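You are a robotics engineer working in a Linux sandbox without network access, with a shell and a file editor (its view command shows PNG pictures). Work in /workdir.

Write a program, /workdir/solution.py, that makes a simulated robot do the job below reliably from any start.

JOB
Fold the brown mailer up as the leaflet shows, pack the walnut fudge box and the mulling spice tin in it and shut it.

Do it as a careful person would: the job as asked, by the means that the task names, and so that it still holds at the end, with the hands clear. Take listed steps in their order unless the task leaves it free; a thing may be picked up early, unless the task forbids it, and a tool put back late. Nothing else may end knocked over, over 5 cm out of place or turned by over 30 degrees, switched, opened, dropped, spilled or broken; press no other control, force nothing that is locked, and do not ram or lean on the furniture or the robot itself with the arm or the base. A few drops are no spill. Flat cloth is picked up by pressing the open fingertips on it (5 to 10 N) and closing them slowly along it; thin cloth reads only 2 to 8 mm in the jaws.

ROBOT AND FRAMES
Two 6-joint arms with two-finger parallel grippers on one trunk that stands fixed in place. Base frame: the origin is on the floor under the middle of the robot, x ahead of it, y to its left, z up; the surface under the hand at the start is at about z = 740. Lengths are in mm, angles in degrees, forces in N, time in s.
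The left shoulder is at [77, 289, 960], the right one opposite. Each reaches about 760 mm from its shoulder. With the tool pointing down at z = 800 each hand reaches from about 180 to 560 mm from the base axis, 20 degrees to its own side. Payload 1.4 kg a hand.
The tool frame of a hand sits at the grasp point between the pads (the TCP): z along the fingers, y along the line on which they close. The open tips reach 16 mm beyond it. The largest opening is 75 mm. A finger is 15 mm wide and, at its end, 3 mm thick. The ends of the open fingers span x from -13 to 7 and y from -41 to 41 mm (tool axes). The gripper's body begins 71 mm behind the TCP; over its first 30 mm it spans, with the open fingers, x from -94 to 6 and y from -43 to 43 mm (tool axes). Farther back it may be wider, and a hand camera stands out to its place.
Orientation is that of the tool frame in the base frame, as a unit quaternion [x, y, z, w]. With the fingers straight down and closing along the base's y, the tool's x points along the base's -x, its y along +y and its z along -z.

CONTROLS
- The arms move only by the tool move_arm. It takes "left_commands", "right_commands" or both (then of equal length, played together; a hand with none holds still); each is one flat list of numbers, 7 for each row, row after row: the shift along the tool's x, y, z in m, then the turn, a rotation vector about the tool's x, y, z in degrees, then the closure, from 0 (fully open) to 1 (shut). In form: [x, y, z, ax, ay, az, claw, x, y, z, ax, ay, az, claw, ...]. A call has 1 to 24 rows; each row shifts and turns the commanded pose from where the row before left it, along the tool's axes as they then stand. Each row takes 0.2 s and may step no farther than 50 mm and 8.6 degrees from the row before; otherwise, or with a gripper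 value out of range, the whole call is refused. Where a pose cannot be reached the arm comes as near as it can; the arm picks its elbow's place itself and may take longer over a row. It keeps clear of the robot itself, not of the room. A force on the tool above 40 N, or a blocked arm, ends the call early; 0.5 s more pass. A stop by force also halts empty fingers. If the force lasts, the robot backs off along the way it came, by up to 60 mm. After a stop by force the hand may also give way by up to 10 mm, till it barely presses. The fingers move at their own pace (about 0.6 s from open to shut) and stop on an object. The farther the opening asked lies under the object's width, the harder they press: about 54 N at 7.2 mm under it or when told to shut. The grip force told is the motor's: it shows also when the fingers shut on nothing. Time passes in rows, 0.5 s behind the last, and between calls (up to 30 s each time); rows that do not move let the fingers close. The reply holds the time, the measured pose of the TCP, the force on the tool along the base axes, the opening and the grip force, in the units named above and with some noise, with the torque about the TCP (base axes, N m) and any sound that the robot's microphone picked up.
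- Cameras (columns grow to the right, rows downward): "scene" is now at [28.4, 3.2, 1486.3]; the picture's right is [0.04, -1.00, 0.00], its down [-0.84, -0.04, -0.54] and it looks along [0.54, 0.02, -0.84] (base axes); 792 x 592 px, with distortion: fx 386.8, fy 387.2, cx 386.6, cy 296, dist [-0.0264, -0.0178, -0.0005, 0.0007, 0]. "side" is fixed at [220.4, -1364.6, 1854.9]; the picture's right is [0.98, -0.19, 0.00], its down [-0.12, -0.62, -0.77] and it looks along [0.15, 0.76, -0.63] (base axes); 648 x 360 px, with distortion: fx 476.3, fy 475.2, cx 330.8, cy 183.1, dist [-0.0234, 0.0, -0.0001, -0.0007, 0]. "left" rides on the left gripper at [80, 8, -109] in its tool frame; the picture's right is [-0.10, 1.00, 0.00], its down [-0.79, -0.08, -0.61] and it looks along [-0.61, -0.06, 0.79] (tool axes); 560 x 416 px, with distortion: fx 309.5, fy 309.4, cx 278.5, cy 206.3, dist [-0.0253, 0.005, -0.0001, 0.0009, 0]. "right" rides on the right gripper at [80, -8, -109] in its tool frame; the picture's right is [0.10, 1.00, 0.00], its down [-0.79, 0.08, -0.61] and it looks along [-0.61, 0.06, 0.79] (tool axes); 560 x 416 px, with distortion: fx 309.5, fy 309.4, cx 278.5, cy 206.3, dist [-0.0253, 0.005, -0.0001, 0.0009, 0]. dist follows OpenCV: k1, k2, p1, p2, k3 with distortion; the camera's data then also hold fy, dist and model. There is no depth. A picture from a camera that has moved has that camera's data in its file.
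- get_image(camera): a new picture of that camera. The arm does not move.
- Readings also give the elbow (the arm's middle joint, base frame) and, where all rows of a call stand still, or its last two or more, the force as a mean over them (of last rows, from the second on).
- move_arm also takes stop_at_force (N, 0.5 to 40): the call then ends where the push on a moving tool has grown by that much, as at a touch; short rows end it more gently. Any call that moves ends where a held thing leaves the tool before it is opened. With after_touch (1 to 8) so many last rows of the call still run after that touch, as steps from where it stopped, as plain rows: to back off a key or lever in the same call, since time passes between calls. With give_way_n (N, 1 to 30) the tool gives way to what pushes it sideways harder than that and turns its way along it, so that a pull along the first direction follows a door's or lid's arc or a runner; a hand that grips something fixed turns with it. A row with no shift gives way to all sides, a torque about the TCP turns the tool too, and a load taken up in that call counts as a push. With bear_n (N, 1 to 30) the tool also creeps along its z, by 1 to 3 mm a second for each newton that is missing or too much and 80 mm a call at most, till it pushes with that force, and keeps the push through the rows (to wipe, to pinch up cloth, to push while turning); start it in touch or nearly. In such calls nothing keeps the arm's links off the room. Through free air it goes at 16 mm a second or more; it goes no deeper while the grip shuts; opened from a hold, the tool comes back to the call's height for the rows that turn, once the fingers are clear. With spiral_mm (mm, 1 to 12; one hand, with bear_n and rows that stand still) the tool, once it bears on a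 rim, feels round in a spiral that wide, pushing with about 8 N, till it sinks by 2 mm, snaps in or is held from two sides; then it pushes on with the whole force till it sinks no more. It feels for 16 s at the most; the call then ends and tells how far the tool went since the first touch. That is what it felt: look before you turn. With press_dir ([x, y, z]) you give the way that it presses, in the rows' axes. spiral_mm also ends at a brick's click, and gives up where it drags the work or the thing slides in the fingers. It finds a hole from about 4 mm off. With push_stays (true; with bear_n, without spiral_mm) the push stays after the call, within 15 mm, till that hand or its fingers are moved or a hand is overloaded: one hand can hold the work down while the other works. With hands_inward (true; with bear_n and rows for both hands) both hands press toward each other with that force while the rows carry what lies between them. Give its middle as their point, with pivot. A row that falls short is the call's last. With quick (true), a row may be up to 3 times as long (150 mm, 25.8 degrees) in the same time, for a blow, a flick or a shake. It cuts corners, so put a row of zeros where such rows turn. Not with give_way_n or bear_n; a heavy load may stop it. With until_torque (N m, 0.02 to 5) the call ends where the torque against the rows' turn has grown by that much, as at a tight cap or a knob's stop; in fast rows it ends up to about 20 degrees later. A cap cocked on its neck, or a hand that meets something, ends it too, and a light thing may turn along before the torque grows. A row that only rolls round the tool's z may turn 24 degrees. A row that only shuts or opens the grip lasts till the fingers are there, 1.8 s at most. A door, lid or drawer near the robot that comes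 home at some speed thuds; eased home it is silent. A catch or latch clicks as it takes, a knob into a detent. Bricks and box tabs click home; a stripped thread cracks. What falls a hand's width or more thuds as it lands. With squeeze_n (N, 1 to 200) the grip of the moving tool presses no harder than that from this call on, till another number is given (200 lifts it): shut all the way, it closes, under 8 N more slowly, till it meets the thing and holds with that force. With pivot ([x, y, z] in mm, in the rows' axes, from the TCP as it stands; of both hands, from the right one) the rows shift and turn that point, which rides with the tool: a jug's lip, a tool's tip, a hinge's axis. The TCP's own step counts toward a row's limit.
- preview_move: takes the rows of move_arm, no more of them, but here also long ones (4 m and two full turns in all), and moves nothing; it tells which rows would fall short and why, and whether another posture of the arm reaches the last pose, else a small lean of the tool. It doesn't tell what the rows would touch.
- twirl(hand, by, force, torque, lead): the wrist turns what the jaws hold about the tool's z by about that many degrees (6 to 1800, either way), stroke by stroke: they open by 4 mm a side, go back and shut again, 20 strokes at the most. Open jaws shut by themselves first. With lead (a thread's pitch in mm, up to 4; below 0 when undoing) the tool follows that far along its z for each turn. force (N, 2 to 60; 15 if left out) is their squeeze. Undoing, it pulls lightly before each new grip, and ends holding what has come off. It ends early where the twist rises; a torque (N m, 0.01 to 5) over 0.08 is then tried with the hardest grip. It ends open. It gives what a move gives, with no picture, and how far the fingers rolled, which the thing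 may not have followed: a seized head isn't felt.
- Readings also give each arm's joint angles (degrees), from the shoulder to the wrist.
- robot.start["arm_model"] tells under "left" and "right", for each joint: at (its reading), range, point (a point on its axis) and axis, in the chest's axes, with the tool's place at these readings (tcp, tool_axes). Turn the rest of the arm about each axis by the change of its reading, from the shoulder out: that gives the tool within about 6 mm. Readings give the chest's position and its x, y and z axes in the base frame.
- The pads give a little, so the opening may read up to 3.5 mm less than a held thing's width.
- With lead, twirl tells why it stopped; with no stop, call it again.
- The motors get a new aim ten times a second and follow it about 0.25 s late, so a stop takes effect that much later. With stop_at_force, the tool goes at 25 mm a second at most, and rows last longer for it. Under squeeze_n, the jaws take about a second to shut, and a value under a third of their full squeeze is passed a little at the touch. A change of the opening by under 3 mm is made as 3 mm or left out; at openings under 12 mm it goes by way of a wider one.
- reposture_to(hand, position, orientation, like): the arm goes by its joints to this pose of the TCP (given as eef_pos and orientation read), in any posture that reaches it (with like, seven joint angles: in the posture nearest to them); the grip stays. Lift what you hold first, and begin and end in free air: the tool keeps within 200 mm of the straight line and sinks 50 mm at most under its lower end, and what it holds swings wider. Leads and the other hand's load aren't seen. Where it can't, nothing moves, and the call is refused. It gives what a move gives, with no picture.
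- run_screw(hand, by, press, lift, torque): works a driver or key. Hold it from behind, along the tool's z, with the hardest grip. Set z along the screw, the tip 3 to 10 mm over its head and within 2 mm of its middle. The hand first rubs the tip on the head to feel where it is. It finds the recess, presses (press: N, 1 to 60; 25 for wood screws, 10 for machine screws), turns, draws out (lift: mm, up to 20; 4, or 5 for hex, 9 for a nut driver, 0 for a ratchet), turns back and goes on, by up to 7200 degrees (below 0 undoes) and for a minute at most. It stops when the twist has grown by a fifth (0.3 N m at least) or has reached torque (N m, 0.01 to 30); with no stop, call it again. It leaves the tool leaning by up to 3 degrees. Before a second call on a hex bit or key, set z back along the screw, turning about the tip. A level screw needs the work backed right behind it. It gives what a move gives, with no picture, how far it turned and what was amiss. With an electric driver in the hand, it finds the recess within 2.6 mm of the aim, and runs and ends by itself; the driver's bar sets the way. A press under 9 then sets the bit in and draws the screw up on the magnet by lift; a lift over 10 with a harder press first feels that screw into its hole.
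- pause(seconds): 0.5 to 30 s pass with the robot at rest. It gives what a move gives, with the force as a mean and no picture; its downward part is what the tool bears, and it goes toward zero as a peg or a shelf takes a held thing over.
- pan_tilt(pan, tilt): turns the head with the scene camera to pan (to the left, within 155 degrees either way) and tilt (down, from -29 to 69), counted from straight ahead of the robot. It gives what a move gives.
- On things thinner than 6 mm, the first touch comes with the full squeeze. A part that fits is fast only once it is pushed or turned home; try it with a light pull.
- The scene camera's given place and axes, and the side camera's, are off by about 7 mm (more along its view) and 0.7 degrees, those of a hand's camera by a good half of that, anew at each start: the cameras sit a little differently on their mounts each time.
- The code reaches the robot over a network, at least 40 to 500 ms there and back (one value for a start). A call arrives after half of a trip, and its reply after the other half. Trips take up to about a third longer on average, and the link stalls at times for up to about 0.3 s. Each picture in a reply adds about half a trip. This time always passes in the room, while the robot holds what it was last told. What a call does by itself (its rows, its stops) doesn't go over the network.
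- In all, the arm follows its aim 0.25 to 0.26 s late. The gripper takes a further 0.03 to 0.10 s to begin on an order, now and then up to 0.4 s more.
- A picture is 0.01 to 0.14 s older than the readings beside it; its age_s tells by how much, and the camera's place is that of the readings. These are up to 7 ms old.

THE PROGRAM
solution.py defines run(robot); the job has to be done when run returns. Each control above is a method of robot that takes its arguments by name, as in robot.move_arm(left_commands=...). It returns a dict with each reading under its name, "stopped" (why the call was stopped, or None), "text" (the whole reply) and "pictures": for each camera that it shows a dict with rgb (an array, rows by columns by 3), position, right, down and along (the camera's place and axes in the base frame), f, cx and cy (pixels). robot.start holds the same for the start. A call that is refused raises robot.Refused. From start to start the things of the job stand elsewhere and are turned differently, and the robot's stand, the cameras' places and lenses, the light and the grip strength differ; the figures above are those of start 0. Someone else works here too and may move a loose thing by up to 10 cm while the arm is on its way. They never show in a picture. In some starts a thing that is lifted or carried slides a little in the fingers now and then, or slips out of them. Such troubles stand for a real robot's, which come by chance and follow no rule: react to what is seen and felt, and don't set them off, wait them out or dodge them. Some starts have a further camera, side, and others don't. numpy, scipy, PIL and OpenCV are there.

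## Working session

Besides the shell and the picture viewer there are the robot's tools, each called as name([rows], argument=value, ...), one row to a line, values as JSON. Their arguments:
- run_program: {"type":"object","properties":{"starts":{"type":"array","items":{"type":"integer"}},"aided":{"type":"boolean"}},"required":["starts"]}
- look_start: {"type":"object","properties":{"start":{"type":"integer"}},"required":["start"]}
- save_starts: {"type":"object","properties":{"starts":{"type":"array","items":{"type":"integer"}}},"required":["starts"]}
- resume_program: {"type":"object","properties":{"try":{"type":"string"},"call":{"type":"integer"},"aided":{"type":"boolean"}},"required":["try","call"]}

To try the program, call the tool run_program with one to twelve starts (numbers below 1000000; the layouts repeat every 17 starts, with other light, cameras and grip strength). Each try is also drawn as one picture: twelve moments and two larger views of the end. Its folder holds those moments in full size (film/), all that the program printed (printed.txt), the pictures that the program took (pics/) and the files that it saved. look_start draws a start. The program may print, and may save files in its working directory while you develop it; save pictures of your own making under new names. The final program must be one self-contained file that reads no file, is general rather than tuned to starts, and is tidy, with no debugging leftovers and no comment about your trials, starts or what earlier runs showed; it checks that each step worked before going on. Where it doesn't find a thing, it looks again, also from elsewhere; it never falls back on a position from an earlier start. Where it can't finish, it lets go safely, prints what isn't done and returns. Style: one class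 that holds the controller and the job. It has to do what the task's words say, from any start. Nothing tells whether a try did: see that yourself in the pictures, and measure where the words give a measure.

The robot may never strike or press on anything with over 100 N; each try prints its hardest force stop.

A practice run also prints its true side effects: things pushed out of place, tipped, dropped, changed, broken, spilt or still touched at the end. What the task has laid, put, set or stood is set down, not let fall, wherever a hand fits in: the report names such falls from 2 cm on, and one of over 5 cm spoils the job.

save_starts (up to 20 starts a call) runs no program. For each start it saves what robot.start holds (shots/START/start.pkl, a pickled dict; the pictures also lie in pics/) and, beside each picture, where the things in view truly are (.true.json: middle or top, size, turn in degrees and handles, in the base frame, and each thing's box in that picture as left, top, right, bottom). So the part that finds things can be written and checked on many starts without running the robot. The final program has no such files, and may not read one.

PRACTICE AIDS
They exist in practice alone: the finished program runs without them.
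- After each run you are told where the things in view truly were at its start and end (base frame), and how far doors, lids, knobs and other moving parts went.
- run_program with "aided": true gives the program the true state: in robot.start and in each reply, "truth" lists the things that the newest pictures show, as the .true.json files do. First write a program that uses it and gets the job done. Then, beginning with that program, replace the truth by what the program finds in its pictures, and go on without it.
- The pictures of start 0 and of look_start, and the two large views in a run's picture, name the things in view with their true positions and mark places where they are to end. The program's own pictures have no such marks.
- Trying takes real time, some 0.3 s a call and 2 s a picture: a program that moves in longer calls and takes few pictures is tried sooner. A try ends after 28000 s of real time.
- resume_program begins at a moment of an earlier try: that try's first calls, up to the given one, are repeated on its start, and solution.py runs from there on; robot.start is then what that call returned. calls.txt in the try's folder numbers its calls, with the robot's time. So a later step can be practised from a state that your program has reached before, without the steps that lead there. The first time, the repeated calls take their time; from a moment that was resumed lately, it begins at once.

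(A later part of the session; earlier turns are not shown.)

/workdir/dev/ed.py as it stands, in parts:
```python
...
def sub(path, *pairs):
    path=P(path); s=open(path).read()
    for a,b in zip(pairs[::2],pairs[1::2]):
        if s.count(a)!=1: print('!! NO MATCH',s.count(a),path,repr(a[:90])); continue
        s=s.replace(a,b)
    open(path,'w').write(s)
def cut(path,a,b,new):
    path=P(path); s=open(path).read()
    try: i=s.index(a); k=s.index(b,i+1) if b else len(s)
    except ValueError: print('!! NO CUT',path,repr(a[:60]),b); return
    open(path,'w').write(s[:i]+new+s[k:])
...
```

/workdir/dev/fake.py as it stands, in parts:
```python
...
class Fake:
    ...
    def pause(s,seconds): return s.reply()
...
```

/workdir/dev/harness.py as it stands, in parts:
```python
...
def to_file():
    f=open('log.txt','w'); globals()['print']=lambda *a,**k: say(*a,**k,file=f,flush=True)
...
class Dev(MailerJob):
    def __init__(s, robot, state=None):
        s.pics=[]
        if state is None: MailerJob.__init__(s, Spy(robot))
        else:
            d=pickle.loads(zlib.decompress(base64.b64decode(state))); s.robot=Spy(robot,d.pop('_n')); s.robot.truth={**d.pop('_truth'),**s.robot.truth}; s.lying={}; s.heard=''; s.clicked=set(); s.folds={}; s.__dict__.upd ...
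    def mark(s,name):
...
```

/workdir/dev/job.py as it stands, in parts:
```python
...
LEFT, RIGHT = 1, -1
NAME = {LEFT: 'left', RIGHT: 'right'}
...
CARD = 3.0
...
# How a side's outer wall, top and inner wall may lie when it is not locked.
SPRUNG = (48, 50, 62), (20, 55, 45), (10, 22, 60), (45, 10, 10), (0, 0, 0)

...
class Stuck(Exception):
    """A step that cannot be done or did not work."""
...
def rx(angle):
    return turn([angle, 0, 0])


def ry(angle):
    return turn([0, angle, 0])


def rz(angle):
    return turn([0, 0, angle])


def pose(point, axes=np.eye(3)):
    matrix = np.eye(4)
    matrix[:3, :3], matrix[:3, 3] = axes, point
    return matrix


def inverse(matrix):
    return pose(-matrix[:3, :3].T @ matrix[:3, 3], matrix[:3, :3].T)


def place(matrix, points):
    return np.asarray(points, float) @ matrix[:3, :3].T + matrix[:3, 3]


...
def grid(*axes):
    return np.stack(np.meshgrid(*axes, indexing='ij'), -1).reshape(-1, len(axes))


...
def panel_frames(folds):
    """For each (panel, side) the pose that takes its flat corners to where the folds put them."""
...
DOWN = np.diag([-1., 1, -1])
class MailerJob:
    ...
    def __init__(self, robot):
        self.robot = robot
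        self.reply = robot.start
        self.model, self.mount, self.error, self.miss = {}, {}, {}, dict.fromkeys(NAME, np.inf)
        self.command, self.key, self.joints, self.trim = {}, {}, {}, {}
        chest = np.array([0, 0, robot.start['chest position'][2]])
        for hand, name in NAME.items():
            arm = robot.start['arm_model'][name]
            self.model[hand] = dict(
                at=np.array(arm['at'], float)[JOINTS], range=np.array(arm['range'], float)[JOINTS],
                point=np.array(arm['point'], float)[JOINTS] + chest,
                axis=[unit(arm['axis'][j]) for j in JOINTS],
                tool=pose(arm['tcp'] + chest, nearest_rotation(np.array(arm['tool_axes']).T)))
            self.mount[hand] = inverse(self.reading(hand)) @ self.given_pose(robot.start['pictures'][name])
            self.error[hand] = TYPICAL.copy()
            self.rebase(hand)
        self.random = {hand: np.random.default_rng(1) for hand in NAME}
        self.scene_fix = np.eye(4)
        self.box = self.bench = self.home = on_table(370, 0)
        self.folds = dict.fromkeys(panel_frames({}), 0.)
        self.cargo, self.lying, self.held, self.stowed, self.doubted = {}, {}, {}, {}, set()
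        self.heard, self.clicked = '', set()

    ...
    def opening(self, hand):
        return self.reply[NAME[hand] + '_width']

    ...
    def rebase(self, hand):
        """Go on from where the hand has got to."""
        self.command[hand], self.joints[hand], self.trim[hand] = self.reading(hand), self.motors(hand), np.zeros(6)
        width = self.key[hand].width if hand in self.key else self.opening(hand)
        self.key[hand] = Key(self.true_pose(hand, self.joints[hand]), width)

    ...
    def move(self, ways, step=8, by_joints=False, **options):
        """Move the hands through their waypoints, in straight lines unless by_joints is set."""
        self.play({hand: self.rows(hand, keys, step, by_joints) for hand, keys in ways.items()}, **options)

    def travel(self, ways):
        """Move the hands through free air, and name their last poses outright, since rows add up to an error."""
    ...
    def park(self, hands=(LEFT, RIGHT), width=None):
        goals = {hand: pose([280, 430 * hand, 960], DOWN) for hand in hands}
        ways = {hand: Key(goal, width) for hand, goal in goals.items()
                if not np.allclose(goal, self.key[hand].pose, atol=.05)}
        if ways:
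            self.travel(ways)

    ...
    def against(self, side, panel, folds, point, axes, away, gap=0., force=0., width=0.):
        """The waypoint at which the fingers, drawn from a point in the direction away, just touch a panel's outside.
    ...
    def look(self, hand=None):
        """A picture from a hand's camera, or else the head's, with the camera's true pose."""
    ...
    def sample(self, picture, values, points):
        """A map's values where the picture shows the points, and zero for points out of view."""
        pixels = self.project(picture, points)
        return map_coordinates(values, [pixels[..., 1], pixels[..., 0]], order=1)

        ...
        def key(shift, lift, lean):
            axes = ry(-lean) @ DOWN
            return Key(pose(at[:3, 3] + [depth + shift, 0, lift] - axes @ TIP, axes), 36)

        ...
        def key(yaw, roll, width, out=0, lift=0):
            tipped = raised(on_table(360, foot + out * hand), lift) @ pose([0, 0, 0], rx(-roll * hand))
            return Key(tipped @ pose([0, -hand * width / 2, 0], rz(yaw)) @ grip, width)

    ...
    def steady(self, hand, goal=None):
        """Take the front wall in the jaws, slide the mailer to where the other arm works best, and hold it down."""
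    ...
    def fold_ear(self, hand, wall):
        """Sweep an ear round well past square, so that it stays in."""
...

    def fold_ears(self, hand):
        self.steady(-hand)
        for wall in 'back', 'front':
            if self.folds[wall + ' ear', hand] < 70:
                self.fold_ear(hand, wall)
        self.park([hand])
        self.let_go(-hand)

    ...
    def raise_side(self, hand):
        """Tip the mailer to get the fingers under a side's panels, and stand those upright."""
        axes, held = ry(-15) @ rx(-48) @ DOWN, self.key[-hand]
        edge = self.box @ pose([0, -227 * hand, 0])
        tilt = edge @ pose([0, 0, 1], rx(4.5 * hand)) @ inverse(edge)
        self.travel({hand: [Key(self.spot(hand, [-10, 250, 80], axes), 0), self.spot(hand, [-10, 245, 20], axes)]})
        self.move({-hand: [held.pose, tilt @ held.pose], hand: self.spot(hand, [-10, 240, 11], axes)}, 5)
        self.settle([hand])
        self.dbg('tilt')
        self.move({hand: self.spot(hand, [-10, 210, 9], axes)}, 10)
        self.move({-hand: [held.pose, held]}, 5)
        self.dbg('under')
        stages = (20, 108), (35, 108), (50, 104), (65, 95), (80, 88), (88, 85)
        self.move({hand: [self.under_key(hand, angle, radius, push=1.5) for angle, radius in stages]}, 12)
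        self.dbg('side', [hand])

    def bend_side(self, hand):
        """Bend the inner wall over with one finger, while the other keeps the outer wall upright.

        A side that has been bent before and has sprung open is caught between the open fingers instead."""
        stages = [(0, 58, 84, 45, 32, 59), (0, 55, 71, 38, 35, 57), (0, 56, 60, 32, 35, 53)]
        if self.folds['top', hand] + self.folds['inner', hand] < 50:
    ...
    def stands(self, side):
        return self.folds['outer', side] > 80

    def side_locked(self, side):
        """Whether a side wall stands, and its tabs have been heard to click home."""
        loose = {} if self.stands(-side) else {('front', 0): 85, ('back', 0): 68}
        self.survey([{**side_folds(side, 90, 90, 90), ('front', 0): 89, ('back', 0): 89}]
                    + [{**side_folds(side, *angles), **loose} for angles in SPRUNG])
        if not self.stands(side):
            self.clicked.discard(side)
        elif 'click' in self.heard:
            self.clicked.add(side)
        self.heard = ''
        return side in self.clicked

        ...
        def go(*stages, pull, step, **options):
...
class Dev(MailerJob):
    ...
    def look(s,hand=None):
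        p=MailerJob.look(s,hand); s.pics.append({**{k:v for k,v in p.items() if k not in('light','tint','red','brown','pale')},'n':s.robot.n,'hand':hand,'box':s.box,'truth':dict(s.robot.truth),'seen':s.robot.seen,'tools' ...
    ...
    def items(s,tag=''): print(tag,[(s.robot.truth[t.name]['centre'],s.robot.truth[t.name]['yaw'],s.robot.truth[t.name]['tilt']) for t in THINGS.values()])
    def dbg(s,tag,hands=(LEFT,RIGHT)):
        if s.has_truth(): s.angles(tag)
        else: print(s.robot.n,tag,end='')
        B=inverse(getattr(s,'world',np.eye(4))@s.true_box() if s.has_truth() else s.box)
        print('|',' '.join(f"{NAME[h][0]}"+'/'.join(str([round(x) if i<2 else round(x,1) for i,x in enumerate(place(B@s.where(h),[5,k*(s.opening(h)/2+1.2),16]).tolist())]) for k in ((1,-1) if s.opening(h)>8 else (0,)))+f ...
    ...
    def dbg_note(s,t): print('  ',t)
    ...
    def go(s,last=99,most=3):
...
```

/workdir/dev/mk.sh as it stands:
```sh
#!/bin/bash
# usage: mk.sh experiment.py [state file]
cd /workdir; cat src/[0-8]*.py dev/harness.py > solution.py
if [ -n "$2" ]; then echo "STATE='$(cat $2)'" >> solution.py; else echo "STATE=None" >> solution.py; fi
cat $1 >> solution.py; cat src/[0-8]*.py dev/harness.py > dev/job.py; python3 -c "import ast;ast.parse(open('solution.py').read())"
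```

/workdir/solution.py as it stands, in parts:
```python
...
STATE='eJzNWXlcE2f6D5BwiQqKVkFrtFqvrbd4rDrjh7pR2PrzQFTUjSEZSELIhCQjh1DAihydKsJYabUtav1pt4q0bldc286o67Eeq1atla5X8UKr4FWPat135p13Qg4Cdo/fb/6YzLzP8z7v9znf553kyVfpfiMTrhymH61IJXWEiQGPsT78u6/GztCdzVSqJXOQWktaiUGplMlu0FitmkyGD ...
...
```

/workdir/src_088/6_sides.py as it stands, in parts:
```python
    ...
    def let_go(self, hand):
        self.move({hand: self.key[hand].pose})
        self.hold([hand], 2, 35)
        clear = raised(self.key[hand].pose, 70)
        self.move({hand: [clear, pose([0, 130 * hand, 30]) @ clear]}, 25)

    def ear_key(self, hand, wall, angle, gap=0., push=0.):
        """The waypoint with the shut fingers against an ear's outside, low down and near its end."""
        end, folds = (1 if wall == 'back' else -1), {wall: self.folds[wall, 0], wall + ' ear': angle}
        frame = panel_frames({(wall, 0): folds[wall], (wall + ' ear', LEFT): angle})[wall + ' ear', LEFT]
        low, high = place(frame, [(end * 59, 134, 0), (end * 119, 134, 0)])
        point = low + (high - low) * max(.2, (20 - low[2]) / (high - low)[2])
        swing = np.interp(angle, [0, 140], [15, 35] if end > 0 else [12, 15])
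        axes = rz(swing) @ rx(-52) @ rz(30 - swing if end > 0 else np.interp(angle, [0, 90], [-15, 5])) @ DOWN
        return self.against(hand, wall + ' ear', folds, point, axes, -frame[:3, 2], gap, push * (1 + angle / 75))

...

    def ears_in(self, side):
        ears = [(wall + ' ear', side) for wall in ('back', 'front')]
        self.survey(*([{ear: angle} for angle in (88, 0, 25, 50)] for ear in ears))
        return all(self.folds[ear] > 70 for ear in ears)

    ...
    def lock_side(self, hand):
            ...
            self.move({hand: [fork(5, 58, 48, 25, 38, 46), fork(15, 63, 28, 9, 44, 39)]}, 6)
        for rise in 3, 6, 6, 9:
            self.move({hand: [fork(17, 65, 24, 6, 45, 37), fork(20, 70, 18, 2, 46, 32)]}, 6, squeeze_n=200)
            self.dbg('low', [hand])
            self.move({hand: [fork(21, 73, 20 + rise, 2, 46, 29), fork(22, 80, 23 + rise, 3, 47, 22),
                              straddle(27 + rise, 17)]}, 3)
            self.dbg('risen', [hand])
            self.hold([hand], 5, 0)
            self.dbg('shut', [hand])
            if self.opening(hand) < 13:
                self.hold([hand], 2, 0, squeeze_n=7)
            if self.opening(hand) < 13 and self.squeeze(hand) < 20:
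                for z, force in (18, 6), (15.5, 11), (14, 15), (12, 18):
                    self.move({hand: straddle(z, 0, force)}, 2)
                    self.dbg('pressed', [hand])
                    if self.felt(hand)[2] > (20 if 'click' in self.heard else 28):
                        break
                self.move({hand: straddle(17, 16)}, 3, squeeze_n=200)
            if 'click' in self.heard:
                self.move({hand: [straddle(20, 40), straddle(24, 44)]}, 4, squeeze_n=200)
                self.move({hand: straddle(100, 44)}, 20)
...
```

```bash
cd /workdir
cat dev/ed.py; cat src/7_lid.py
```

```text
"""helpers for edits: sub(path, old, new, ...), cut(path, from, to, new), add(path, text); failures are reported, not fatal"""
import os; os.chdir('/workdir')
def P(p): return p if '/' in p else [f'src/{f}' for f in os.listdir('src') if f.startswith(p)][0]
def sub(path, *pairs):
    path=P(path); s=open(path).read()
    for a,b in zip(pairs[::2],pairs[1::2]):
        if s.count(a)!=1: print('!! NO MATCH',s.count(a),path,repr(a[:90])); continue
        s=s.replace(a,b)
    open(path,'w').write(s)
def cut(path,a,b,new):
    path=P(path); s=open(path).read()
    try: i=s.index(a); k=s.index(b,i+1) if b else len(s)
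    except ValueError: print('!! NO CUT',path,repr(a[:60]),b); return
    open(path,'w').write(s[:i]+new+s[k:])
def add(path,text): open(P(path),'a').write(text)

    # ---------------------------------------------------------------- packing and shutting

    def top_key(self, hand, lift=0., down=0., forward=0.):
        """The waypoint with one fingertip on a side wall's top, and the other just outside that wall."""
        return self.fork_key(hand, -10, 94.5, 66 + lift, 36, 8, 9, (-forward, 0, down))

    def hold_top(self, hand):
        self.approach({hand: [pose([0, 60 * hand, 0]) @ self.top_key(hand, 60).pose, self.top_key(hand, 12)]})
        self.settle([hand])
        self.move({hand: [self.top_key(hand, 1), self.top_key(hand, -.5, 22)]}, 4)
        self.dbg('top', [hand])

    def leave_top(self, hand):
        self.move({hand: self.top_key(hand, 4)}, 5)
        self.move({hand: pose([0, 70 * hand, 0]) @ self.top_key(hand, 50).pose}, 25)

    @staticmethod
    def shelf(thing):
        """The height at which a thing lies in the mailer: the fudge box on the floor, and the tin on top of it."""
        return CARD + (FUDGE.height if thing is TIN else 0)

    def hand_for(self, thing):
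        return LEFT if self.cargo[LEFT] is thing else RIGHT

    def pack(self, thing):
        """Set a thing down in the middle of the mailer.

        Its front edge comes down first, because the wrist has to lean away from the upright lid."""
        hand = self.hand_for(thing)
        self.stowed.pop(thing, None)
        self.find_thing(hand)
        self.draw_near(hand)
        half, height = thing.width / 2, self.shelf(thing)
        tilted = self.box @ pose([12 - half, 0, height], ry(-15)) @ pose([half, 0, 0])
        _, grip, goal = max(((*self.grip_for(hand, [self.lying[hand], at], flip), at) for at, flip in
                             ((tilted @ pose([0, 0, 0], rz(flip - 90 * hand)), flip) for flip in (0, 180))),
                            key=lambda entry: entry[0])
        self.pick({hand: grip})

        def key(back, aside, lift):
            return self.box @ pose([-back, aside * hand, lift]) @ inverse(self.box) @ goal @ grip

        self.approach({hand: [raised(self.key[hand].pose, 15), key(35, 230, 45 - height)]})
        self.check_held()
        self.stowed[thing] = 'on its way'
        self.travel({hand: [key(33, 175, 88 - height), key(25, 0, 85 - height)]})
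        self.check_held()
        self.move({hand: [key(9, 0, 35), key(2, 0, 10)]}, 12)
        self.settle([hand])
        self.move({hand: key(0, 0, -1)}, 4)
        self.dbg('set', [hand])
        self.check_held()
        self.stowed[thing] = 'set down'
        self.hold([hand], 3, thing.width + 7)
        self.held = {}
        self.move({hand: [key(5, 0, 20), key(20, 0, 80 - height), key(35, 150, 110 - height)]}, 18)

    def packed(self, thing):
        """Whether a thing shows in the mailer and, if it has slipped from the jaws on its way there, nowhere else."""
        self.survey()
        if thing not in self.stowed:
            return False
        if self.stowed[thing] == 'on its way':
            with suppress(Stuck):
                self.find_thing(self.hand_for(thing))
                return False
        inside = raised(self.box, self.shelf(thing))
        self.dbg_thing(self.hand_for(thing), *self.spot_thing(self.look(), thing, inside, 45))
        return any(self.spot_thing(picture, thing, inside, 45)[1] > .3 for picture in self.views(inside[:3, 3]))

    def wing_key(self, hand, angle, gap=0., push=0.):
        """The waypoint with the shut fingers against a wing's outside, low down and near its end.

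        The lid gives way to the push: forward at first, and backward at the end."""
        lid = self.folds['lid', 0]
        lid = np.interp(angle, [0, 25, 55, 95, 160], [lid, lid + 7, lid + 7, lid / 2, -7])
        folds = dict(back=90, lid=lid, wing=angle)
        frame = panel_frames({('back', 0): 90, ('lid', 0): lid, ('wing', LEFT): angle})['wing', LEFT]
        axes = rz(np.interp(angle, [0, 160], [0, 45])) @ rx(-60) @ rz(-5) @ DOWN
        return self.against(hand, 'wing', folds, place(frame, [163, 126, 0]), axes, -frame[:3, 2], gap,
                            push * (1 + angle / 100))

    def fold_wing(self, hand):
        """Sweep a wing round almost to the lid, so that it stays a little more than square to it."""
        self.steady(-hand)
        start = self.wing_key(hand, -12, 11)
        outside = start._replace(pose=self.box @ pose([0, 40 * hand, 10]) @ inverse(self.box) @ start.pose)
        self.travel({hand: [outside._replace(pose=pose([-70, 40 * hand, 0]) @ outside.pose), outside]})
        self.move({hand: [start] + [self.wing_key(hand, angle, push=2.1) for angle in range(14, 155, 10)]}, 11)
        self.dbg(f'wing {self.trail(hand):.0f}', [hand])
        if self.trail(hand) > 16:
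            raise Stuck('the fingers have jammed on the wing')
        self.robot.pause(seconds=7)
        loose = [self.wing_key(hand, angle, (160 - angle) / 10) for angle in range(145, 69, -15)]
        self.move({hand: loose + [self.box @ pose([0, 60 * hand, 20]) @ inverse(self.box) @ loose[-1].pose]}, 15)
        self.dbg('loose', [hand])
        self.park([hand])
        self.let_go(-hand)

    def wing_in(self, side):
        self.survey([{('wing', side): angle} for angle in (96, -10, 20, 45, 65)], self.lid_scan())
        return self.folds['wing', side] > 75

    @staticmethod
    def lid_scan():
        return [{('lid', 0): angle} for angle in (0, -6, 6, 12, 18, 24, 30)]

    def tuck_clamp(self, roll, lid, width, back=0.):
        """The waypoint with the left hand level, and the end of the tuck flap between its jaws."""
        frame = panel_frames({('back', 0): 90, ('lid', 0): lid, ('tuck', 0): roll - lid})['tuck', 0]
        axes = ry(-roll) @ rx(-90) @ rz(-90) @ DOWN
        return Key(self.spot(LEFT, place(frame, [266 + back, 61 + back / 4, CARD / 2]), axes), width)

    def fold_tuck(self):
        """Roll the tuck flap well past square in the jaws; the lid leans back by what the wrist's range lacks."""
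        self.steady(RIGHT, self.home @ pose([40, -75, 0]))
        lid = self.folds['lid', 0]
        roll = lid + self.folds['tuck', 0]
        most = next((angle for angle in range(110, 96, -2)
                     if self.reaches(LEFT, [self.tuck_clamp(angle, -10, 0).pose], 3)), 96)
        self.travel({LEFT: [self.tuck_clamp(roll, lid, 44, back) for back in (110, 70)]})
        self.move({LEFT: self.tuck_clamp(roll, lid, 44, 42)}, 15)
        self.settle([LEFT])
        self.move({LEFT: self.tuck_clamp(roll, lid, 44)}, 10)
        self.dbg('round', [LEFT])
        self.hold([LEFT], 4, 0, squeeze_n=25)
        self.dbg('clamped', [LEFT])
        self.move({LEFT: [self.tuck_clamp(*stage, 0) for stage in np.linspace((roll, lid), (most, most - 117), 10)]}, 8)
        self.dbg(f'rolled {most}')
        self.robot.pause(seconds=8)
        self.move({LEFT: self.tuck_clamp(85, -4, 0)}, 8)
        self.move({LEFT: [self.tuck_clamp(78, -3, 20), *[self.tuck_clamp(68, -2, 40)] * 2]}, 5, squeeze_n=200)
        self.dbg('loose', [LEFT])
        self.move({LEFT: self.tuck_clamp(68, -2, 40, 60)}, 18)
        self.park([LEFT])
        self.let_go(RIGHT)

    def tuck_bent(self):
        self.survey([{('tuck', 0): angle} for angle in (66, 0, 20, 40)], self.lid_scan())
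        return self.folds['tuck', 0] > 55

    def ridge_key(self, hand, lid, tuck, tilt, push=0., press=0., radius=32, gap=0., slack=OPEN):
        """The waypoint with the front finger on the tuck flap, and the rear one on the lid or short of it."""
        frames = panel_frames({('back', 0): 90, ('lid', 0): lid, ('tuck', 0): tuck})
        front, inward = place(frames['tuck', 0], [236 + radius, -30, -gap]), frames['lid', 0][:3, 2]
        span = (place(frames['lid', 0], [200, 0, 0]) - front) @ inward / (ry(-tilt)[:, 0] @ inward)
        width = min(abs(span) + (-1 if press else slack), OPEN)
        axes = ry(-tilt) @ rx(-np.interp(lid, [0, 45], [35, 27])) @ rz(-90) @ DOWN
        goal = self.spot(hand, front, axes, [5, -width / 2, 16])
        return Key(goal, width, self.box[:3, :3] @ (-push * frames['tuck', 0][:3, 2] - press * inward))

    def lid_key(self, hand, lid, radius, tilt, force=0., gap=0.):
        """The waypoint with the rear one of the open fingers on the lid."""
        rear = place(panel_frames({('back', 0): 90, ('lid', 0): lid})['lid', 0], [122 + radius, -25, -gap])
        goal = self.spot(hand, rear, ry(-tilt) @ rx(-27) @ rz(-90) @ DOWN, [5, 25, 16])
        return Key(goal, 50, (0, 0, force))

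    def tuck_in(self, hand):
        """Bend the tuck flap toward the lid, take their ridge in the jaws, and steer it in behind the front wall."""
        def give_up(reason):
            self.rebase(hand)
            self.hold([hand], 4, OPEN)
            raise Stuck(reason)

        def go(*stages, pull, step, **options):
            way = [self.ridge_key(hand, max(lid, ajar - tuck / 12), tuck, *rest, **options)
                   for lid, tuck, *rest in stages]
            self.move({hand: way, -hand: holding._replace(force=self.box[:3, :3] @ [-pull, 0, 22])}, step)
            self.dbg(f'{stages[-1][0]}/{stages[-1][1]} {self.trail(hand):.0f}')
            if self.squeeze(hand) > 25:
                give_up('the fingers have slipped off the tuck flap')
            if self.trail(hand) > 24:
                self.folds.update({('wing', side): 70 for side in NAME})
                give_up('the wings do not go in')
            self.box = pose((place(self.where(-hand), TIP) - anchor) * [1, 0, 0]) @ box

        holding, box, anchor = self.key[-hand], self.box, place(self.where(-hand), TIP)
        ajar = min(self.folds['lid', 0], 55)
        start = self.ridge_key(hand, ajar, 66, 14, gap=12)
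        self.travel({hand: [start._replace(pose=raised(start.pose, 35))]})
        self.move({hand: start}, 11, squeeze_n=200)
        self.settle([hand])
        go((0, 67, 12), (9, 78, 8, 1.2), (18, 92, 6, 2.2), (25, 106, 6, 3), pull=1, step=8)
        go((29, 111, 6, 3.3), pull=2, step=4, slack=4)
        go((38, 113, 11, 3.3, 1.5), (48, 113, 16, 3.5, 2), pull=2, step=5)
        go((56, 114, 18, 3.7, 2.5), (63, 114, 20, 4, 3), pull=2, step=4)
        go((68, 112, 22, 3.8, 3.8), pull=2, step=4)
        go((73, 108, 19, 3, 5, 26), (77, 102, 15, 2, 6, 18), pull=1, step=3)

    def shut(self):
        """Tuck the flap in unless it is in already, and press the lid down till its crease has set."""
        for hand in NAME:
            if self.folds['wing', hand] < 75:
                self.attempt(f'fold the {NAME[hand]} wing', partial(self.fold_wing, hand), partial(self.wing_in, hand))
        lid = self.folds['lid', 0]
        self.hold_top(RIGHT)
        if lid < 68:
            self.tuck_in(LEFT)
            self.move({LEFT: [self.lid_key(LEFT, 79, 73, 6, 6), self.lid_key(LEFT, 83, 88, 2, 6)]}, 5)
        else:
            self.travel({LEFT: [self.lid_key(LEFT, lid, 92, 2, 0, gap) for gap in (70, 15)]})
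        self.dbg('83')
        self.move({LEFT: [self.lid_key(LEFT, 86, 100, 0, 7), self.lid_key(LEFT, 90, 102, 0, 12, -1)]}, 5)
        self.dbg('shut')
        if self.trail(LEFT) > 20:
            raise Stuck('the lid does not go down')
        self.leave_top(RIGHT)
        self.robot.pause(seconds=10)
        self.move({LEFT: [self.lid_key(LEFT, 90, 102, 0, 0, gap) for gap in (2, 12)]}, 4)
        self.dbg('off', [LEFT])
        self.move({LEFT: self.lid_key(LEFT, 90, 102, 0, 0, 70)}, 20)

    def is_shut(self):
        """Seen from the head, a half open lid hides within the mailer's outline; so look from the side too."""
        lids = [{('lid', 0): 90, ('tuck', 0): 90}] + [{('lid', 0): lid, ('tuck', 0): 66} for lid in range(0, 61, 10)]
        lids += [{('lid', 0): lid, ('tuck', 0): 178 - lid} for lid in (72, 78, 84)]
        self.survey(lids)
        self.folds.update(self.best_folds(self.peek(LEFT, place(self.box, [0, 0, 80]), (40, 25)), lids))
        self.dbg_note(f"lid {self.folds['lid', 0]} {((self.dbg_costs - self.dbg_costs[0]) / 1000).round(1)[[1, -3, -2, -1]]}")
        return self.folds['lid', 0] > 85
```

```bash
cd /workdir; cat > /tmp/e.py <<'E'
from ed import *
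sub('0', "SPRUNG = (48, 50, 62), (20, 55, 45), (10, 22, 60), (45, 10, 10), (0, 0, 0)",
         "SPRUNG = (48, 50, 62), (20, 55, 45), (10, 22, 60), (45, 10, 10), (5, 40, 0), (0, 0, 0)")
sub('6', '''    def fold_ears(self, hand):
        self.steady(-hand)
        for wall in 'back', 'front':
            if self.folds[wall + ' ear', hand] < 70:
                self.fold_ear(hand, wall)
        self.park([hand])
''', '''    def sweep_ears(self, hand):
        for wall in 'back', 'front':
            if self.folds[wall + ' ear', hand] < 70:
                self.fold_ear(hand, wall)
                self.folds[wall + ' ear', hand] = 88

    def fold_ears(self, hand):
        self.steady(-hand)
        self.sweep_ears(hand)
        self.park([hand])
''',
'''        self.dbg('side', [hand])
''', '''        self.dbg('side', [hand])
        picture = self.look()
        bed = place(self.box, grid(np.arange(-40, 21, 4), np.arange(150, 200, 4) * hand, [CARD]))
        self.dbg_note(f"bed {self.sample(picture, picture['brown'], bed).mean():.2f}")
        if self.sample(picture, picture['brown'], bed).mean() > .7:
            raise Stuck('the side panels have stayed down')
''',
'''            self.steady(-hand)
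            self.bend_side(hand)
''', '''            self.steady(-hand)
            self.sweep_ears(hand)
            self.bend_side(hand)
''',
'''        """Whether a side wall stands, and its tabs have been heard to click home."""
''', '''        """Whether a side wall stands, and its tabs have been heard to click home.

        If it is still down, an ear that sticks out over its crease may hold it there, so those are folded anew."""
''',
'''        if not self.stands(side):
            self.clicked.discard(side)
''', '''        if self.folds['outer', side] < 8:
            self.folds.update({(wall + ' ear', side): 65 for wall in ('back', 'front')})
        if not self.stands(side):
            self.clicked.discard(side)
''')
E
cd dev; PYTHONPATH=.:$PYTHONPATH python3 /tmp/e.py; cd ..
cat > tmp/x.py <<'E'
def run(robot):
    j=Dev(robot,STATE)
    for h in NAME: j.key.pop(h); j.rebase(h)
    j.park(); print(j.side_locked(LEFT), {k:v for k,v in j.folds.items() if k[1]==LEFT})
    j.go(11,3)
E
dev/mk.sh tmp/x.py runs/089_start131/state_9.txt; sed -n 448,456p runs/088_start131/calls.txt
```

```text
448 804.8 s move_arm
449 806.0 s move_arm
450 809.8 s move_arm
451 810.6 s reposture_to
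452 814.5 s move_arm
453 815.3 s reposture_to
454 815.4 s get_image
455 821.2 s move_arm
456 822.0 s reposture_to
```

resume_program(try="088_start131", call=453, aided=true)

```text
start 131: the program ran to its end; ended at 1155 s after 204 calls; force stops 0; side effects: none; picture: runs/094_start131/film.png
truly, at the start (base frame, mm): brown mailer middle [325.0, 164.0, 741.0], turned -85.0 degrees; walnut fudge box middle [372.0, 461.0, 750.0], turned -97.0 degrees; brown mailer inside top [329.0, 165.0, 743.0], turned -85.0 degrees; mulling spice tin middle [345.0, -169.0, 749.0], turned -118.0 degrees; brown mailer right front ear middle [247.0, 36.0, 741.0], turned to -0.0 degrees (shut 90.0, open 0.0); brown mailer right outer wall middle [336.0, 35.0, 741.0], turned to -0.0 degrees (shut 90.0, open 0.0); brown mailer right wall top middle [339.0, 0.0, 741.0], turned to 0.0 degrees (shut 90.0, open 0.0); brown mailer right inner wall middle [342.0, -34.0, 741.0], turned to 0.0 degrees (shut 90.0, open 0.0); brown mailer front wall middle [235.0, 157.0, 741.0], turned to 0.0 degrees (shut 90.0, open 0.0); brown mailer right back ear middle [424.0, 51.0, 741.0], turned to 0.0 degrees (shut 90.0, open 0.0); brown mailer left wall top middle [311.0, 329.0, 741.0], turned to 0.0 degrees (shut 90.0, open 0.0); brown mailer left inner wall middle [308.0, 363.0, 741.0], turned to 0.0 degrees (shut 90.0, open 0.0); brown mailer back wall middle [415.0, 172.0, 741.0], turned to -0.0 degrees (shut 90.0, open 0.0); brown mailer left outer wall middle [314.0, 294.0, 741.0], turned to -0.0 degrees (shut 90.0, open 0.0); brown mailer left front ear middle [226.0, 277.0, 741.0], turned to -0.0 degrees (shut 90.0, open 0.0); brown mailer left back ear middle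 [403.0, 293.0, 741.0], turned to 0.0 degrees (shut 90.0, open 0.0)
truly, at the end (base frame, mm): brown mailer middle [394.0, -3.0, 741.0], turned -87.0 degrees; walnut fudge box middle [372.0, 461.0, 750.0], turned -97.0 degrees; brown mailer inside top [398.0, -3.0, 743.0], turned -87.0 degrees; mulling spice tin middle [355.0, -373.0, 749.0], turned -180.0 degrees; teal t-shirt middle [556.0, -429.0, 774.0], its own corners (two of the hem, then the upper outer ends) [[557.0, -498.0, 742.0], [557.0, -441.0, 741.0], [650.0, -401.0, 741.0], [475.0, -488.0, 745.0]], the middle of its top edge [562.0, -338.0, 741.0], 21% lying open; brown mailer left inner wall middle [385.0, 154.0, 780.0], turned to 1.2 degrees (shut 90.0, open 0.0); brown mailer left wall top middle [385.0, 158.0, 746.0], turned to 93.6 degrees (shut 90.0, open 0.0); brown mailer right lid wing middle [463.0, -109.0, 863.0], turned to -7.5 degrees (shut 90.0, open 0.0); brown mailer right wall top middle [400.0, -98.0, 805.0], turned to 89.2 degrees (shut 90.0, open 0.0); brown mailer right outer wall middle [400.0, -101.0, 773.0], turned to 89.6 degrees (shut 90.0, open 0.0); brown mailer right inner wall middle [399.0, -94.0, 774.0], turned to 90.1 degrees (shut 90.0, open 0.0); brown mailer left lid wing middle [463.0, 106.0, 862.0], turned to -41.0 degrees (shut 90.0, open 0.0); brown mailer left outer wall middle [387.0, 127.0, 742.0], turned to 1.1 degrees (shut 90.0, open 0.0); brown mailer left front ear middle [354.0, 98.0, 772.0], turned to 71.0 degrees (shut 90.0, open 0.0); brown mailer left back ear middle [421.0, 96.0, 771.0], turned to 83.7 degrees (shut 90.0, open 0.0)
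truly, parts that move: brown mailer right front ear turns from 90 (shut) to 0 (open) degrees: -0 at the start, -0 to -0 on the way, -0 at the end; brown mailer right outer wall turns from 90 (shut) to 0 (open) degrees: -0 at the start, -0 to 89.6 on the way, 89.6 at the end; brown mailer right wall top turns from 90 (shut) to 0 (open) degrees: 0 at the start, 0 to 89.8 on the way, 89.2 at the end; brown mailer right inner wall turns from 90 (shut) to 0 (open) degrees: 0 at the start, 0 to 90.1 on the way, 90.1 at the end; brown mailer front wall turns from 90 (shut) to 0 (open) degrees: 0 at the start, 0 to 91.2 on the way, 90.3 at the end; brown mailer right back ear turns from 90 (shut) to 0 (open) degrees: 0 at the start, 0 to 0 on the way, 0 at the end; brown mailer left wall top turns from 90 (shut) to 0 (open) degrees: 0 at the start, 0 to 158.1 on the way, 93.6 at the end; brown mailer left inner wall turns from 90 (shut) to 0 (open) degrees: 0 at the start, -0.7 to 13.7 on the way, 1.2 at the end
] F[-3,1,24] w3 g7
449 pressed  | l[25,92,17.8] F[-1,1,23] w3 g5
lock the left side wall: the tabs do not click home
   drift left [4.5, -1.4, 2.9, 0.9, -2.6, -1.1] left 0.6
   drift right [-9.5, -0.6, 12.7, -3.2, -1.7, -0.8] left 0.9
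461 true box[397, -1, 2, 0] lbe=85 lfe=71 survey 0.68 off[0.8 2.5 0.7] outerL=20
   drift right [0.9, -2.9, 1.3, 0.0, 0.0, 0.0] left 0.6
   refit 0.53 shift [ 0.1  1.8 -0.2] off[1.  4.3 0.5]
474 bent box[398, -4, 1, 0] lbe=88 lfe=88 liw=5 lwt=147 lid=-2 | l[-3,107,32.2]/[-2,61,61.4] F[-2,0,1] w52 g0
476 low lbe=100 lfe=100 lwt=158 | l[19,110,18.7]/[20,76,20.1] F[-1,1,3] w32 g0
477 risen lbe=95 lfe=96 lwt=154 | l[19,106,26.6]/[19,87,27.1] F[0,-1,-1] w16 g0
478 shut box[398, -2, 2, 0] lbe=92 lfe=91 lwt=152 | l[22,93,29.8] F[0,-4,2] w3 g60
480 pressed box[402, -3, 1, 0] lbe=95 lfe=95 | l[22,91,24.9] F[-10,-1,20] w4 g7
481 pressed liw=7 | l[23,89,22.5] F[-11,-2,25] w4 g9
482 pressed  | l[22,89,19.4] F[-8,-3,24] w4 g9
483 pressed lwt=154 | l[20,90,16.5] F[-10,-1,30] w4 g11
485 low box[399, 4, 3, 0] lfe=89 liw=4 lwt=129 | l[22,95,17.5]/[21,60,20.0] F[-1,-2,4] w32 g0
486 risen lbe=85 liw=1 lwt=94 | l[22,102,28.3]/[21,84,28.3] F[-1,0,0] w16 g0
487 shut lbe=89 | l[21,93,28.2] F[2,0,0] w2 g60
489 pressed  | l[26,93,18.0] F[-1,0,9] w3 g6
490 pressed  | l[25,92,15.3] F[4,-1,7] w3 g5
491 pressed  | l[23,91,10.8] F[3,-1,12] w3 g7
492 pressed  | l[21,91,9.0] F[1,0,16] w3 g6
494 low box[399, 2, 2, 0] lbe=85 lfe=81 | l[17,104,15.6]/[17,70,16.9] F[0,1,1] w32 g0
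495 risen lfe=84 | l[21,104,28.8]/[21,85,29.0] F[0,1,0] w17 g0
496 shut lbe=89 | l[23,93,28.9] F[0,0,1] w2 g60
498 pressed  | l[26,93,22.7] F[-10,2,22] w3 g11
499 pressed  | l[28,92,21.5] F[-7,0,24] w3 g11
500 pressed  | l[27,93,19.6] F[-5,0,25] w3 g10
501 pressed  | l[25,94,16.1] F[-6,1,29] w3 g11
503 low box[397, 2, 2, 1] lbe=84 lfe=79 | l[20,104,15.1]/[20,70,16.5] F[-1,1,2] w32 g0
504 risen  | l[22,105,32.2]/[22,86,32.3] F[-1,1,0] w17 g0
505 shut lbe=89 | l[24,95,32.3] F[1,-1,0] w2 g60
507 pressed  | l[29,94,20.6] F[-3,1,13] w3 g5
508 pressed lfe=81 | l[30,93,19.5] F[-2,1,19] w3 g5
509 pressed  | l[30,93,17.3] F[-1,0,23] w3 g5
510 pressed  | l[29,93,14.9] F[-2,1,23] w3 g6
lock the left side wall: the tabs do not click home
   drift left [2.6, -1.9, 0.8, 0.1, -1.7, -0.3] left 0.6
   drift right [-4.2, 0.4, 13.8, -2.8, -1.6, 0.1] left 0.7
522 true box[394, -3, 3, 0] lbe=84 lfe=71 survey 0.80 off[1.3 1.9 0.8]
GAVE UP
LOG 1:1 2:1 3:1 4:1 5:1 6:1 7:1 8:1 9:1 t 1154.5
LOG  done 9 t 1154.5
```

```bash
cd /workdir; head -22 runs/094_start131/printed.txt | cut -c1-260; ls runs/094_start131/pics | head
```

```text
322 true box[400, -1, 0, 0] lbe=85 lfe=71 llw=-9 low=5 lwt=40 riw=90 rlw=-8 row=90 rwt=90 survey 0.88 off[ 1.5  1.5 -0. ] front=89 back=89 feL=88 feR=88 beL=88 beR=88 outerL=5 outerR=90
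False {('front ear', 1): 65, ('back ear', 1): 65, ('outer', 1): 5, ('top', 1): 40, ('inner', 1): 0, ('wing', 1): 0.0}
## lock the left side wall
   refit 0.66 shift [-0.9  0.1  0.1] off[0.6 1.6 0.1]
   drift left [2.7, 1.5, -0.8, -0.1, 0.1, -0.3] left 0.9
334 ear box[380, 1, 7, 0] bw=91 fw=91 liw=10 llw=-77 low=2 lwt=114 | l[92,63,25.0] F[4,9,1] w0 g46
336 loose box[384, 2, 4, 0] liw=1 llw=-41 lwt=62 | l[59,172,63.1] F[1,0,-1] w0 g46
339 ear box[417, -20, -7, 0] fw=87 lbe=95 lfe=95 liw=6 low=8 lwt=144 | l[-77,76,20.4] F[0,2,-2] w0 g46
341 loose box[413, -13, -3, 0] lbe=85 lfe=89 liw=0 lwt=77 | l[-59,186,65.0] F[0,0,-2] w0 g47
345 tilt box[398, -3, 0, 6] | l[-13,244,10.0] F[1,1,-1] w0 g46 r[-58,-49,33.4] F[0,1,-2] w2 g26
347 under box[399, -4, 0, 0] | l[-15,215,4.8] F[0,0,-1] w0 g46 r[-57,-47,18.6] F[1,0,7] w2 g26
348 side  | l[-14,109,86.2] F[0,1,1] w0 g46
   bed 0.55
350 bent low=4 lwt=73 | l[-1,108,29.3]/[-1,59,59.7] F[-1,1,1] w55 g0
352 low  | l[20,108,15.2]/[21,74,16.5] F[0,1,1] w32 g0
353 risen  | l[22,109,24.1]/[22,90,24.1] F[-1,0,1] w17 g0
354 shut lbe=88 | l[23,96,24.1] F[0,-1,0] w2 g60
356 pressed  | l[24,95,16.6] F[-1,-1,8] w3 g5
357 pressed  | l[24,94,14.0] F[0,-2,8] w3 g6
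358 pressed  | l[23,93,10.9] F[1,-3,11] w3 g7
359 pressed  | l[21,94,8.5] F[0,1,20] w3 g7
361 low fw=90 lbe=85 lfe=78 | l[18,106,14.6]/[18,72,16.0] F[-1,0,1] w32 g0
510_scene.json
510_scene.png
513_scene.json
513_scene.png
519_scene.json
519_scene.png
537_scene.json
537_scene.png
587_scene.json
587_scene.png
```

```bash
cd /workdir; cp src_088/6_sides.py src/6_sides.py; cat > /tmp/e.py <<'E'
from ed import *
cut('6', "    def ear_key(self", "    def ears_in(self", '''    def ear_key(self, hand, wall, angle, gap=0., push=0., axes=None):
        """The waypoint with the shut fingers against an ear's outside, low down and near its end."""
        end, folds = (1 if wall == 'back' else -1), {wall: self.folds[wall, 0], wall + ' ear': angle}
        frame = panel_frames({(wall, 0): folds[wall], (wall + ' ear', LEFT): angle})[wall + ' ear', LEFT]
        low, high = place(frame, [(end * 59, 134, 0), (end * 119, 134, 0)])
        point = low + (high - low) * max(.2, (20 - low[2]) / (high - low)[2])
        if axes is None:
            swing = np.interp(angle, [0, 140], [15, 35] if end > 0 else [12, 15])
            axes = rz(swing) @ rx(-52) @ rz(30 - swing if end > 0 else np.interp(angle, [0, 90], [-15, 5])) @ DOWN
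        return self.against(hand, wall + ' ear', folds, point, axes, -frame[:3, 2], gap, push * (1 + angle / 75))

    def fold_ear(self, hand, wall, first=0, aside=45, axes=None):
        """Sweep an ear round from a first angle to well past square, so that it stays in."""
        def beside(key, out, up):
            return key._replace(pose=self.box @ pose([0, out * hand, up]) @ inverse(self.box) @ key.pose)

        ear = partial(self.ear_key, hand, wall, axes=axes)
        start = ear(first, 10)
        self.travel({hand: [beside(start, aside, up - aside) for up in (130, 70)]})
        self.move({hand: [start] + [ear(angle, push=1) for angle in range(first + 10, 151, 10)]}, 11)
        self.dbg('ear', [hand])
        self.robot.pause(seconds=2)
        loose = [ear(angle, (150 - angle) / 10) for angle in range(135, 59, -15)]
        self.move({hand: loose + [beside(loose[-1], aside + 5, 90 - aside)]}, 18)
        self.dbg('loose', [hand])

    def fold_ears(self, hand):
        self.steady(-hand)
        for wall in 'back', 'front':
            if self.folds[wall + ' ear', hand] < 70:
                self.fold_ear(hand, wall)
        self.park([hand])
        self.let_go(-hand)

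    def nudge_ears(self, hand):
        """Push a side's ears further in, from above, since one that sticks out holds the outer wall down."""
        for wall, pitch in ('back', 46), ('front', 15):
            self.fold_ear(hand, wall, 60, 0, ry(-pitch) @ DOWN)

''')
sub('6', '''            self.dbg('shut', [hand])
            if self.opening(hand) < 13:
''', '''            self.dbg('shut', [hand])
            if self.opening(hand) < 4.5:
                raise Stuck('the side wall is not in the jaws')
            if self.opening(hand) < 13:
''',
'''            self.steady(-hand)
            self.bend_side(hand)
''', '''            self.steady(-hand)
            if hand in self.balked:
                self.nudge_ears(hand)
            self.bend_side(hand)
''',
'''        if not self.stands(side):
            self.clicked.discard(side)
''', '''        self.balked = {side} if self.folds['outer', side] < 8 else set()
        if not self.stands(side):
            self.clicked.discard(side)
''')
sub('1', "self.heard, self.clicked = '', set()", "self.heard, self.clicked, self.balked = '', set(), set()")
sub('dev/harness.py', "s.clicked=set();", "s.clicked=set(); s.balked=set();")
E
cd dev; PYTHONPATH=.:$PYTHONPATH python3 /tmp/e.py; cd ..
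cat > tmp/x.py <<'E'
def run(robot):
    to_file(); j=Dev(robot,STATE)
    for h in NAME: j.key.pop(h); j.rebase(h)
    j.park(); print(j.side_locked(LEFT), {k:v for k,v in j.folds.items() if k[1]==LEFT})
    j.go(11,2)
E
dev/mk.sh tmp/x.py runs/089_start131/state_9.txt
grep -h " shut " runs/07[1-9]*/log.txt runs/08*/log.txt | grep -o "w[0-9]* g[56][0-9]" | cut -d' ' -f1 | sort | uniq -c
```

```text
      2 w2
     24 w8
     16 w9
```

resume_program(try="088_start131", call=453, aided=true)

```text
start 131: the program ran to its end; ended at 994 s after 90 calls; force stops 0; side effects: none; picture: runs/095_start131/film.png
truly, at the start (base frame, mm): brown mailer middle [325.0, 164.0, 741.0], turned -85.0 degrees; walnut fudge box middle [372.0, 461.0, 750.0], turned -97.0 degrees; brown mailer inside top [329.0, 165.0, 743.0], turned -85.0 degrees; mulling spice tin middle [345.0, -169.0, 749.0], turned -118.0 degrees; brown mailer right front ear middle [247.0, 36.0, 741.0], turned to -0.0 degrees (shut 90.0, open 0.0); brown mailer right outer wall middle [336.0, 35.0, 741.0], turned to -0.0 degrees (shut 90.0, open 0.0); brown mailer right wall top middle [339.0, 0.0, 741.0], turned to 0.0 degrees (shut 90.0, open 0.0); brown mailer right inner wall middle [342.0, -34.0, 741.0], turned to 0.0 degrees (shut 90.0, open 0.0); brown mailer front wall middle [235.0, 157.0, 741.0], turned to 0.0 degrees (shut 90.0, open 0.0); brown mailer right back ear middle [424.0, 51.0, 741.0], turned to 0.0 degrees (shut 90.0, open 0.0); brown mailer left wall top middle [311.0, 329.0, 741.0], turned to 0.0 degrees (shut 90.0, open 0.0); brown mailer left inner wall middle [308.0, 363.0, 741.0], turned to 0.0 degrees (shut 90.0, open 0.0); brown mailer back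 wall middle [415.0, 172.0, 741.0], turned to -0.0 degrees (shut 90.0, open 0.0); brown mailer left outer wall middle [314.0, 294.0, 741.0], turned to -0.0 degrees (shut 90.0, open 0.0); brown mailer left front ear middle [226.0, 277.0, 741.0], turned to -0.0 degrees (shut 90.0, open 0.0); brown mailer left back ear middle [403.0, 293.0, 741.0], turned to 0.0 degrees (shut 90.0, open 0.0)
truly, at the end (base frame, mm): brown mailer middle [399.0, -2.0, 741.0], turned -89.0 degrees; walnut fudge box middle [372.0, 461.0, 750.0], turned -97.0 degrees; brown mailer inside top [403.0, -2.0, 743.0], turned -89.0 degrees; mulling spice tin middle [355.0, -373.0, 749.0], turned -180.0 degrees; brown mailer left inner wall middle [397.0, 184.0, 776.0], turned to -0.1 degrees (shut 90.0, open 0.0); teal t-shirt middle [556.0, -429.0, 774.0], its own corners (two of the hem, then the upper outer ends) [[557.0, -498.0, 742.0], [557.0, -441.0, 741.0], [650.0, -401.0, 741.0], [475.0, -488.0, 745.0]], the middle of its top edge [562.0, -338.0, 741.0], 21% lying open; brown mailer left wall top middle [397.0, 161.0, 750.0], turned to 42.7 degrees (shut 90.0, open 0.0); brown mailer right lid wing middle [467.0, -112.0, 862.0], turned to -7.5 degrees (shut 90.0, open 0.0); brown mailer right wall top middle [400.0, -97.0, 805.0], turned to 89.7 degrees (shut 90.0, open 0.0); brown mailer right outer wall middle [400.0, -101.0, 773.0], turned to 89.6 degrees (shut 90.0, open 0.0); brown mailer left lid wing middle [465.0, 109.0, 862.0], turned to -9.3 degrees (shut 90.0, open 0.0); brown mailer right inner wall middle [400.0, -93.0, 774.0], turned to 89.7 degrees (shut 90.0, open 0.0); brown mailer left outer wall middle [398.0, 128.0, 745.0], turned to 5.5 degrees (shut 90.0, open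 0.0); brown mailer left front ear middle [365.0, 93.0, 772.0], turned to 88.9 degrees (shut 90.0, open 0.0); brown mailer left back ear middle [431.0, 93.0, 772.0], turned to 89.5 degrees (shut 90.0, open 0.0)
truly, parts that move: brown mailer right front ear turns from 90 (shut) to 0 (open) degrees: -0 at the start, -0 to -0 on the way, -0 at the end; brown mailer right outer wall turns from 90 (shut) to 0 (open) degrees: -0 at the start, -0 to 89.6 on the way, 89.6 at the end; brown mailer right wall top turns from 90 (shut) to 0 (open) degrees: 0 at the start, 0 to 89.7 on the way, 89.7 at the end; brown mailer right inner wall turns from 90 (shut) to 0 (open) degrees: 0 at the start, 0 to 89.7 on the way, 89.7 at the end; brown mailer front wall turns from 90 (shut) to 0 (open) degrees: 0 at the start, 0 to 90.3 on the way, 89.4 at the end; brown mailer right back ear turns from 90 (shut) to 0 (open) degrees: 0 at the start, 0 to 0 on the way, 0 at the end; brown mailer left wall top turns from 90 (shut) to 0 (open) degrees: 0 at the start, 0 to 43.1 on the way, 42.7 at the end; brown mailer left inner wall turns from 90 (shut) to 0 (open) degrees: 0 at the start, -0.7 to 0 on the way, -0.1 at the end
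LOG  done 9 t 994.2
```

```bash
cd /workdir; cut -c1-200 runs/095_start131/log.txt; grep -n " shut .*w2 g[56]" runs/07[1-9]*/log.txt runs/08*/log.txt | cut -c1-200
```

```text
322 true box[400, -1, 0, 0] lbe=85 lfe=71 llw=-9 low=5 lwt=40 riw=90 rlw=-8 row=90 rwt=90 survey 0.88 off[ 1.2  1.5 -0.1] front=89 back=89 feL=88 feR=88 beL=88 beR=88 outerL=5 outerR=90
False {('front ear', 1): 88, ('back ear', 1): 88, ('outer', 1): 5, ('top', 1): 40, ('inner', 1): 0, ('wing', 1): 0.0}
## lock the left side wall
   refit 0.67 shift [-0.1 -0.1 -0. ] off[ 1.1  1.4 -0.1]
334 ear bw=90 fw=90 lbe=167 lfe=89 lid=-2 | l[40,60,20.9] F[-3,2,1] w0 g46
336 loose lbe=96 lfe=71 | l[38,143,106.6] F[-1,0,-1] w0 g46
339 ear lfe=155 | l[-32,71,18.8] F[0,2,1] w0 g46
341 loose lbe=88 lfe=91 | l[-40,143,108.0] F[2,-2,0] w0 g46
345 tilt box[398, -2, 0, 4] | l[-12,242,9.5] F[-2,0,1] w0 g46 r[-58,-50,33.5] F[0,0,-2] w2 g31
347 under box[400, -4, -1, 0] | l[-18,214,5.1] F[0,1,-1] w0 g46 r[-58,-47,20.0] F[2,-2,10] w2 g31
348 side  | l[-17,108,86.3] F[-2,0,1] w0 g46
349 bent  | l[-3,106,28.2]/[-2,58,58.7] F[-2,1,1] w55 g0
351 low  | l[19,107,12.7]/[19,73,14.2] F[-1,1,0] w32 g0
352 risen  | l[21,108,22.0]/[21,89,22.1] F[0,1,2] w17 g0
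353 shut box[400, -2, 0, 0] lfe=88 | l[23,95,23.1] F[2,-1,0] w2 g60
lock the left side wall: the side wall is not in the jaws
   drift left [-4.5, -0.8, -1.1, 0.1, -0.0, 0.5] left 0.6
   drift right [-9.4, 1.5, 12.9, -3.1, -1.8, -0.5] left 0.5
364 true box[397, -6, 1, 0] survey 0.90 off[1.5 1.1 0.6]
   refit 0.69 shift [-0.  -2.  -0.2] off[0.8 0.9 0.8]
378 ear box[400, 2, -1, 0] lbe=163 lfe=91 | l[38,61,22.6] F[-1,2,0] w0 g46
380 loose lbe=96 lfe=72 | l[34,145,104.5] F[0,1,-3] w0 g46
383 ear lfe=160 | l[-35,70,17.2] F[0,2,0] w0 g46
385 loose lfe=94 | l[-42,141,108.3] F[-1,0,-1] w0 g46
389 tilt box[401, 1, -1, 4] | l[-18,242,9.6] F[-1,0,1] w0 g45 r[-57,-50,33.9] F[1,1,-1] w2 g31
391 under box[402, 1, -1, 1] | l[-19,212,7.4] F[1,0,-1] w0 g46 r[-57,-46,20.4] F[1,1,9] w2 g31
392 side lwt=43 | l[-17,105,86.2] F[0,0,1] w0 g46
393 bent  | l[-4,102,30.4]/[-3,55,59.8] F[0,1,-3] w53 g0
395 low  | l[16,105,14.6]/[16,71,15.9] F[0,1,2] w32 g0
396 risen  | l[19,105,25.2]/[19,86,25.2] F[2,0,-1] w17 g0
397 shut lbe=90 lfe=89 | l[21,94,25.3] F[1,0,0] w2 g60
lock the left side wall: the side wall is not in the jaws
   drift left [-1.9, 3.0, -1.9, -0.2, -0.2, 0.0] left 0.5
   drift right [-2.1, -0.9, 15.7, -3.5, -1.9, -0.2] left 0.8
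408 true box[399, -2, 1, 0] survey 0.88 off[ 1.3  1.3 -0.2]
GAVE UP
LOG 1:1 2:1 3:1 4:1 5:1 6:1 7:1 8:1 9:1 t 994.2
runs/077_start46/log.txt:11:357 shut box[394, 38, -1, 1] lbe=100 riw=40 row=2 | r[24,-160,20.0] F[-1,-8,0] w2 g60
runs/077_start46/log.txt:17:365 shut box[392, 41, -2, 1] riw=49 row=3 | r[28,-161,20.9] F[-1,-8,1] w2 g53
```

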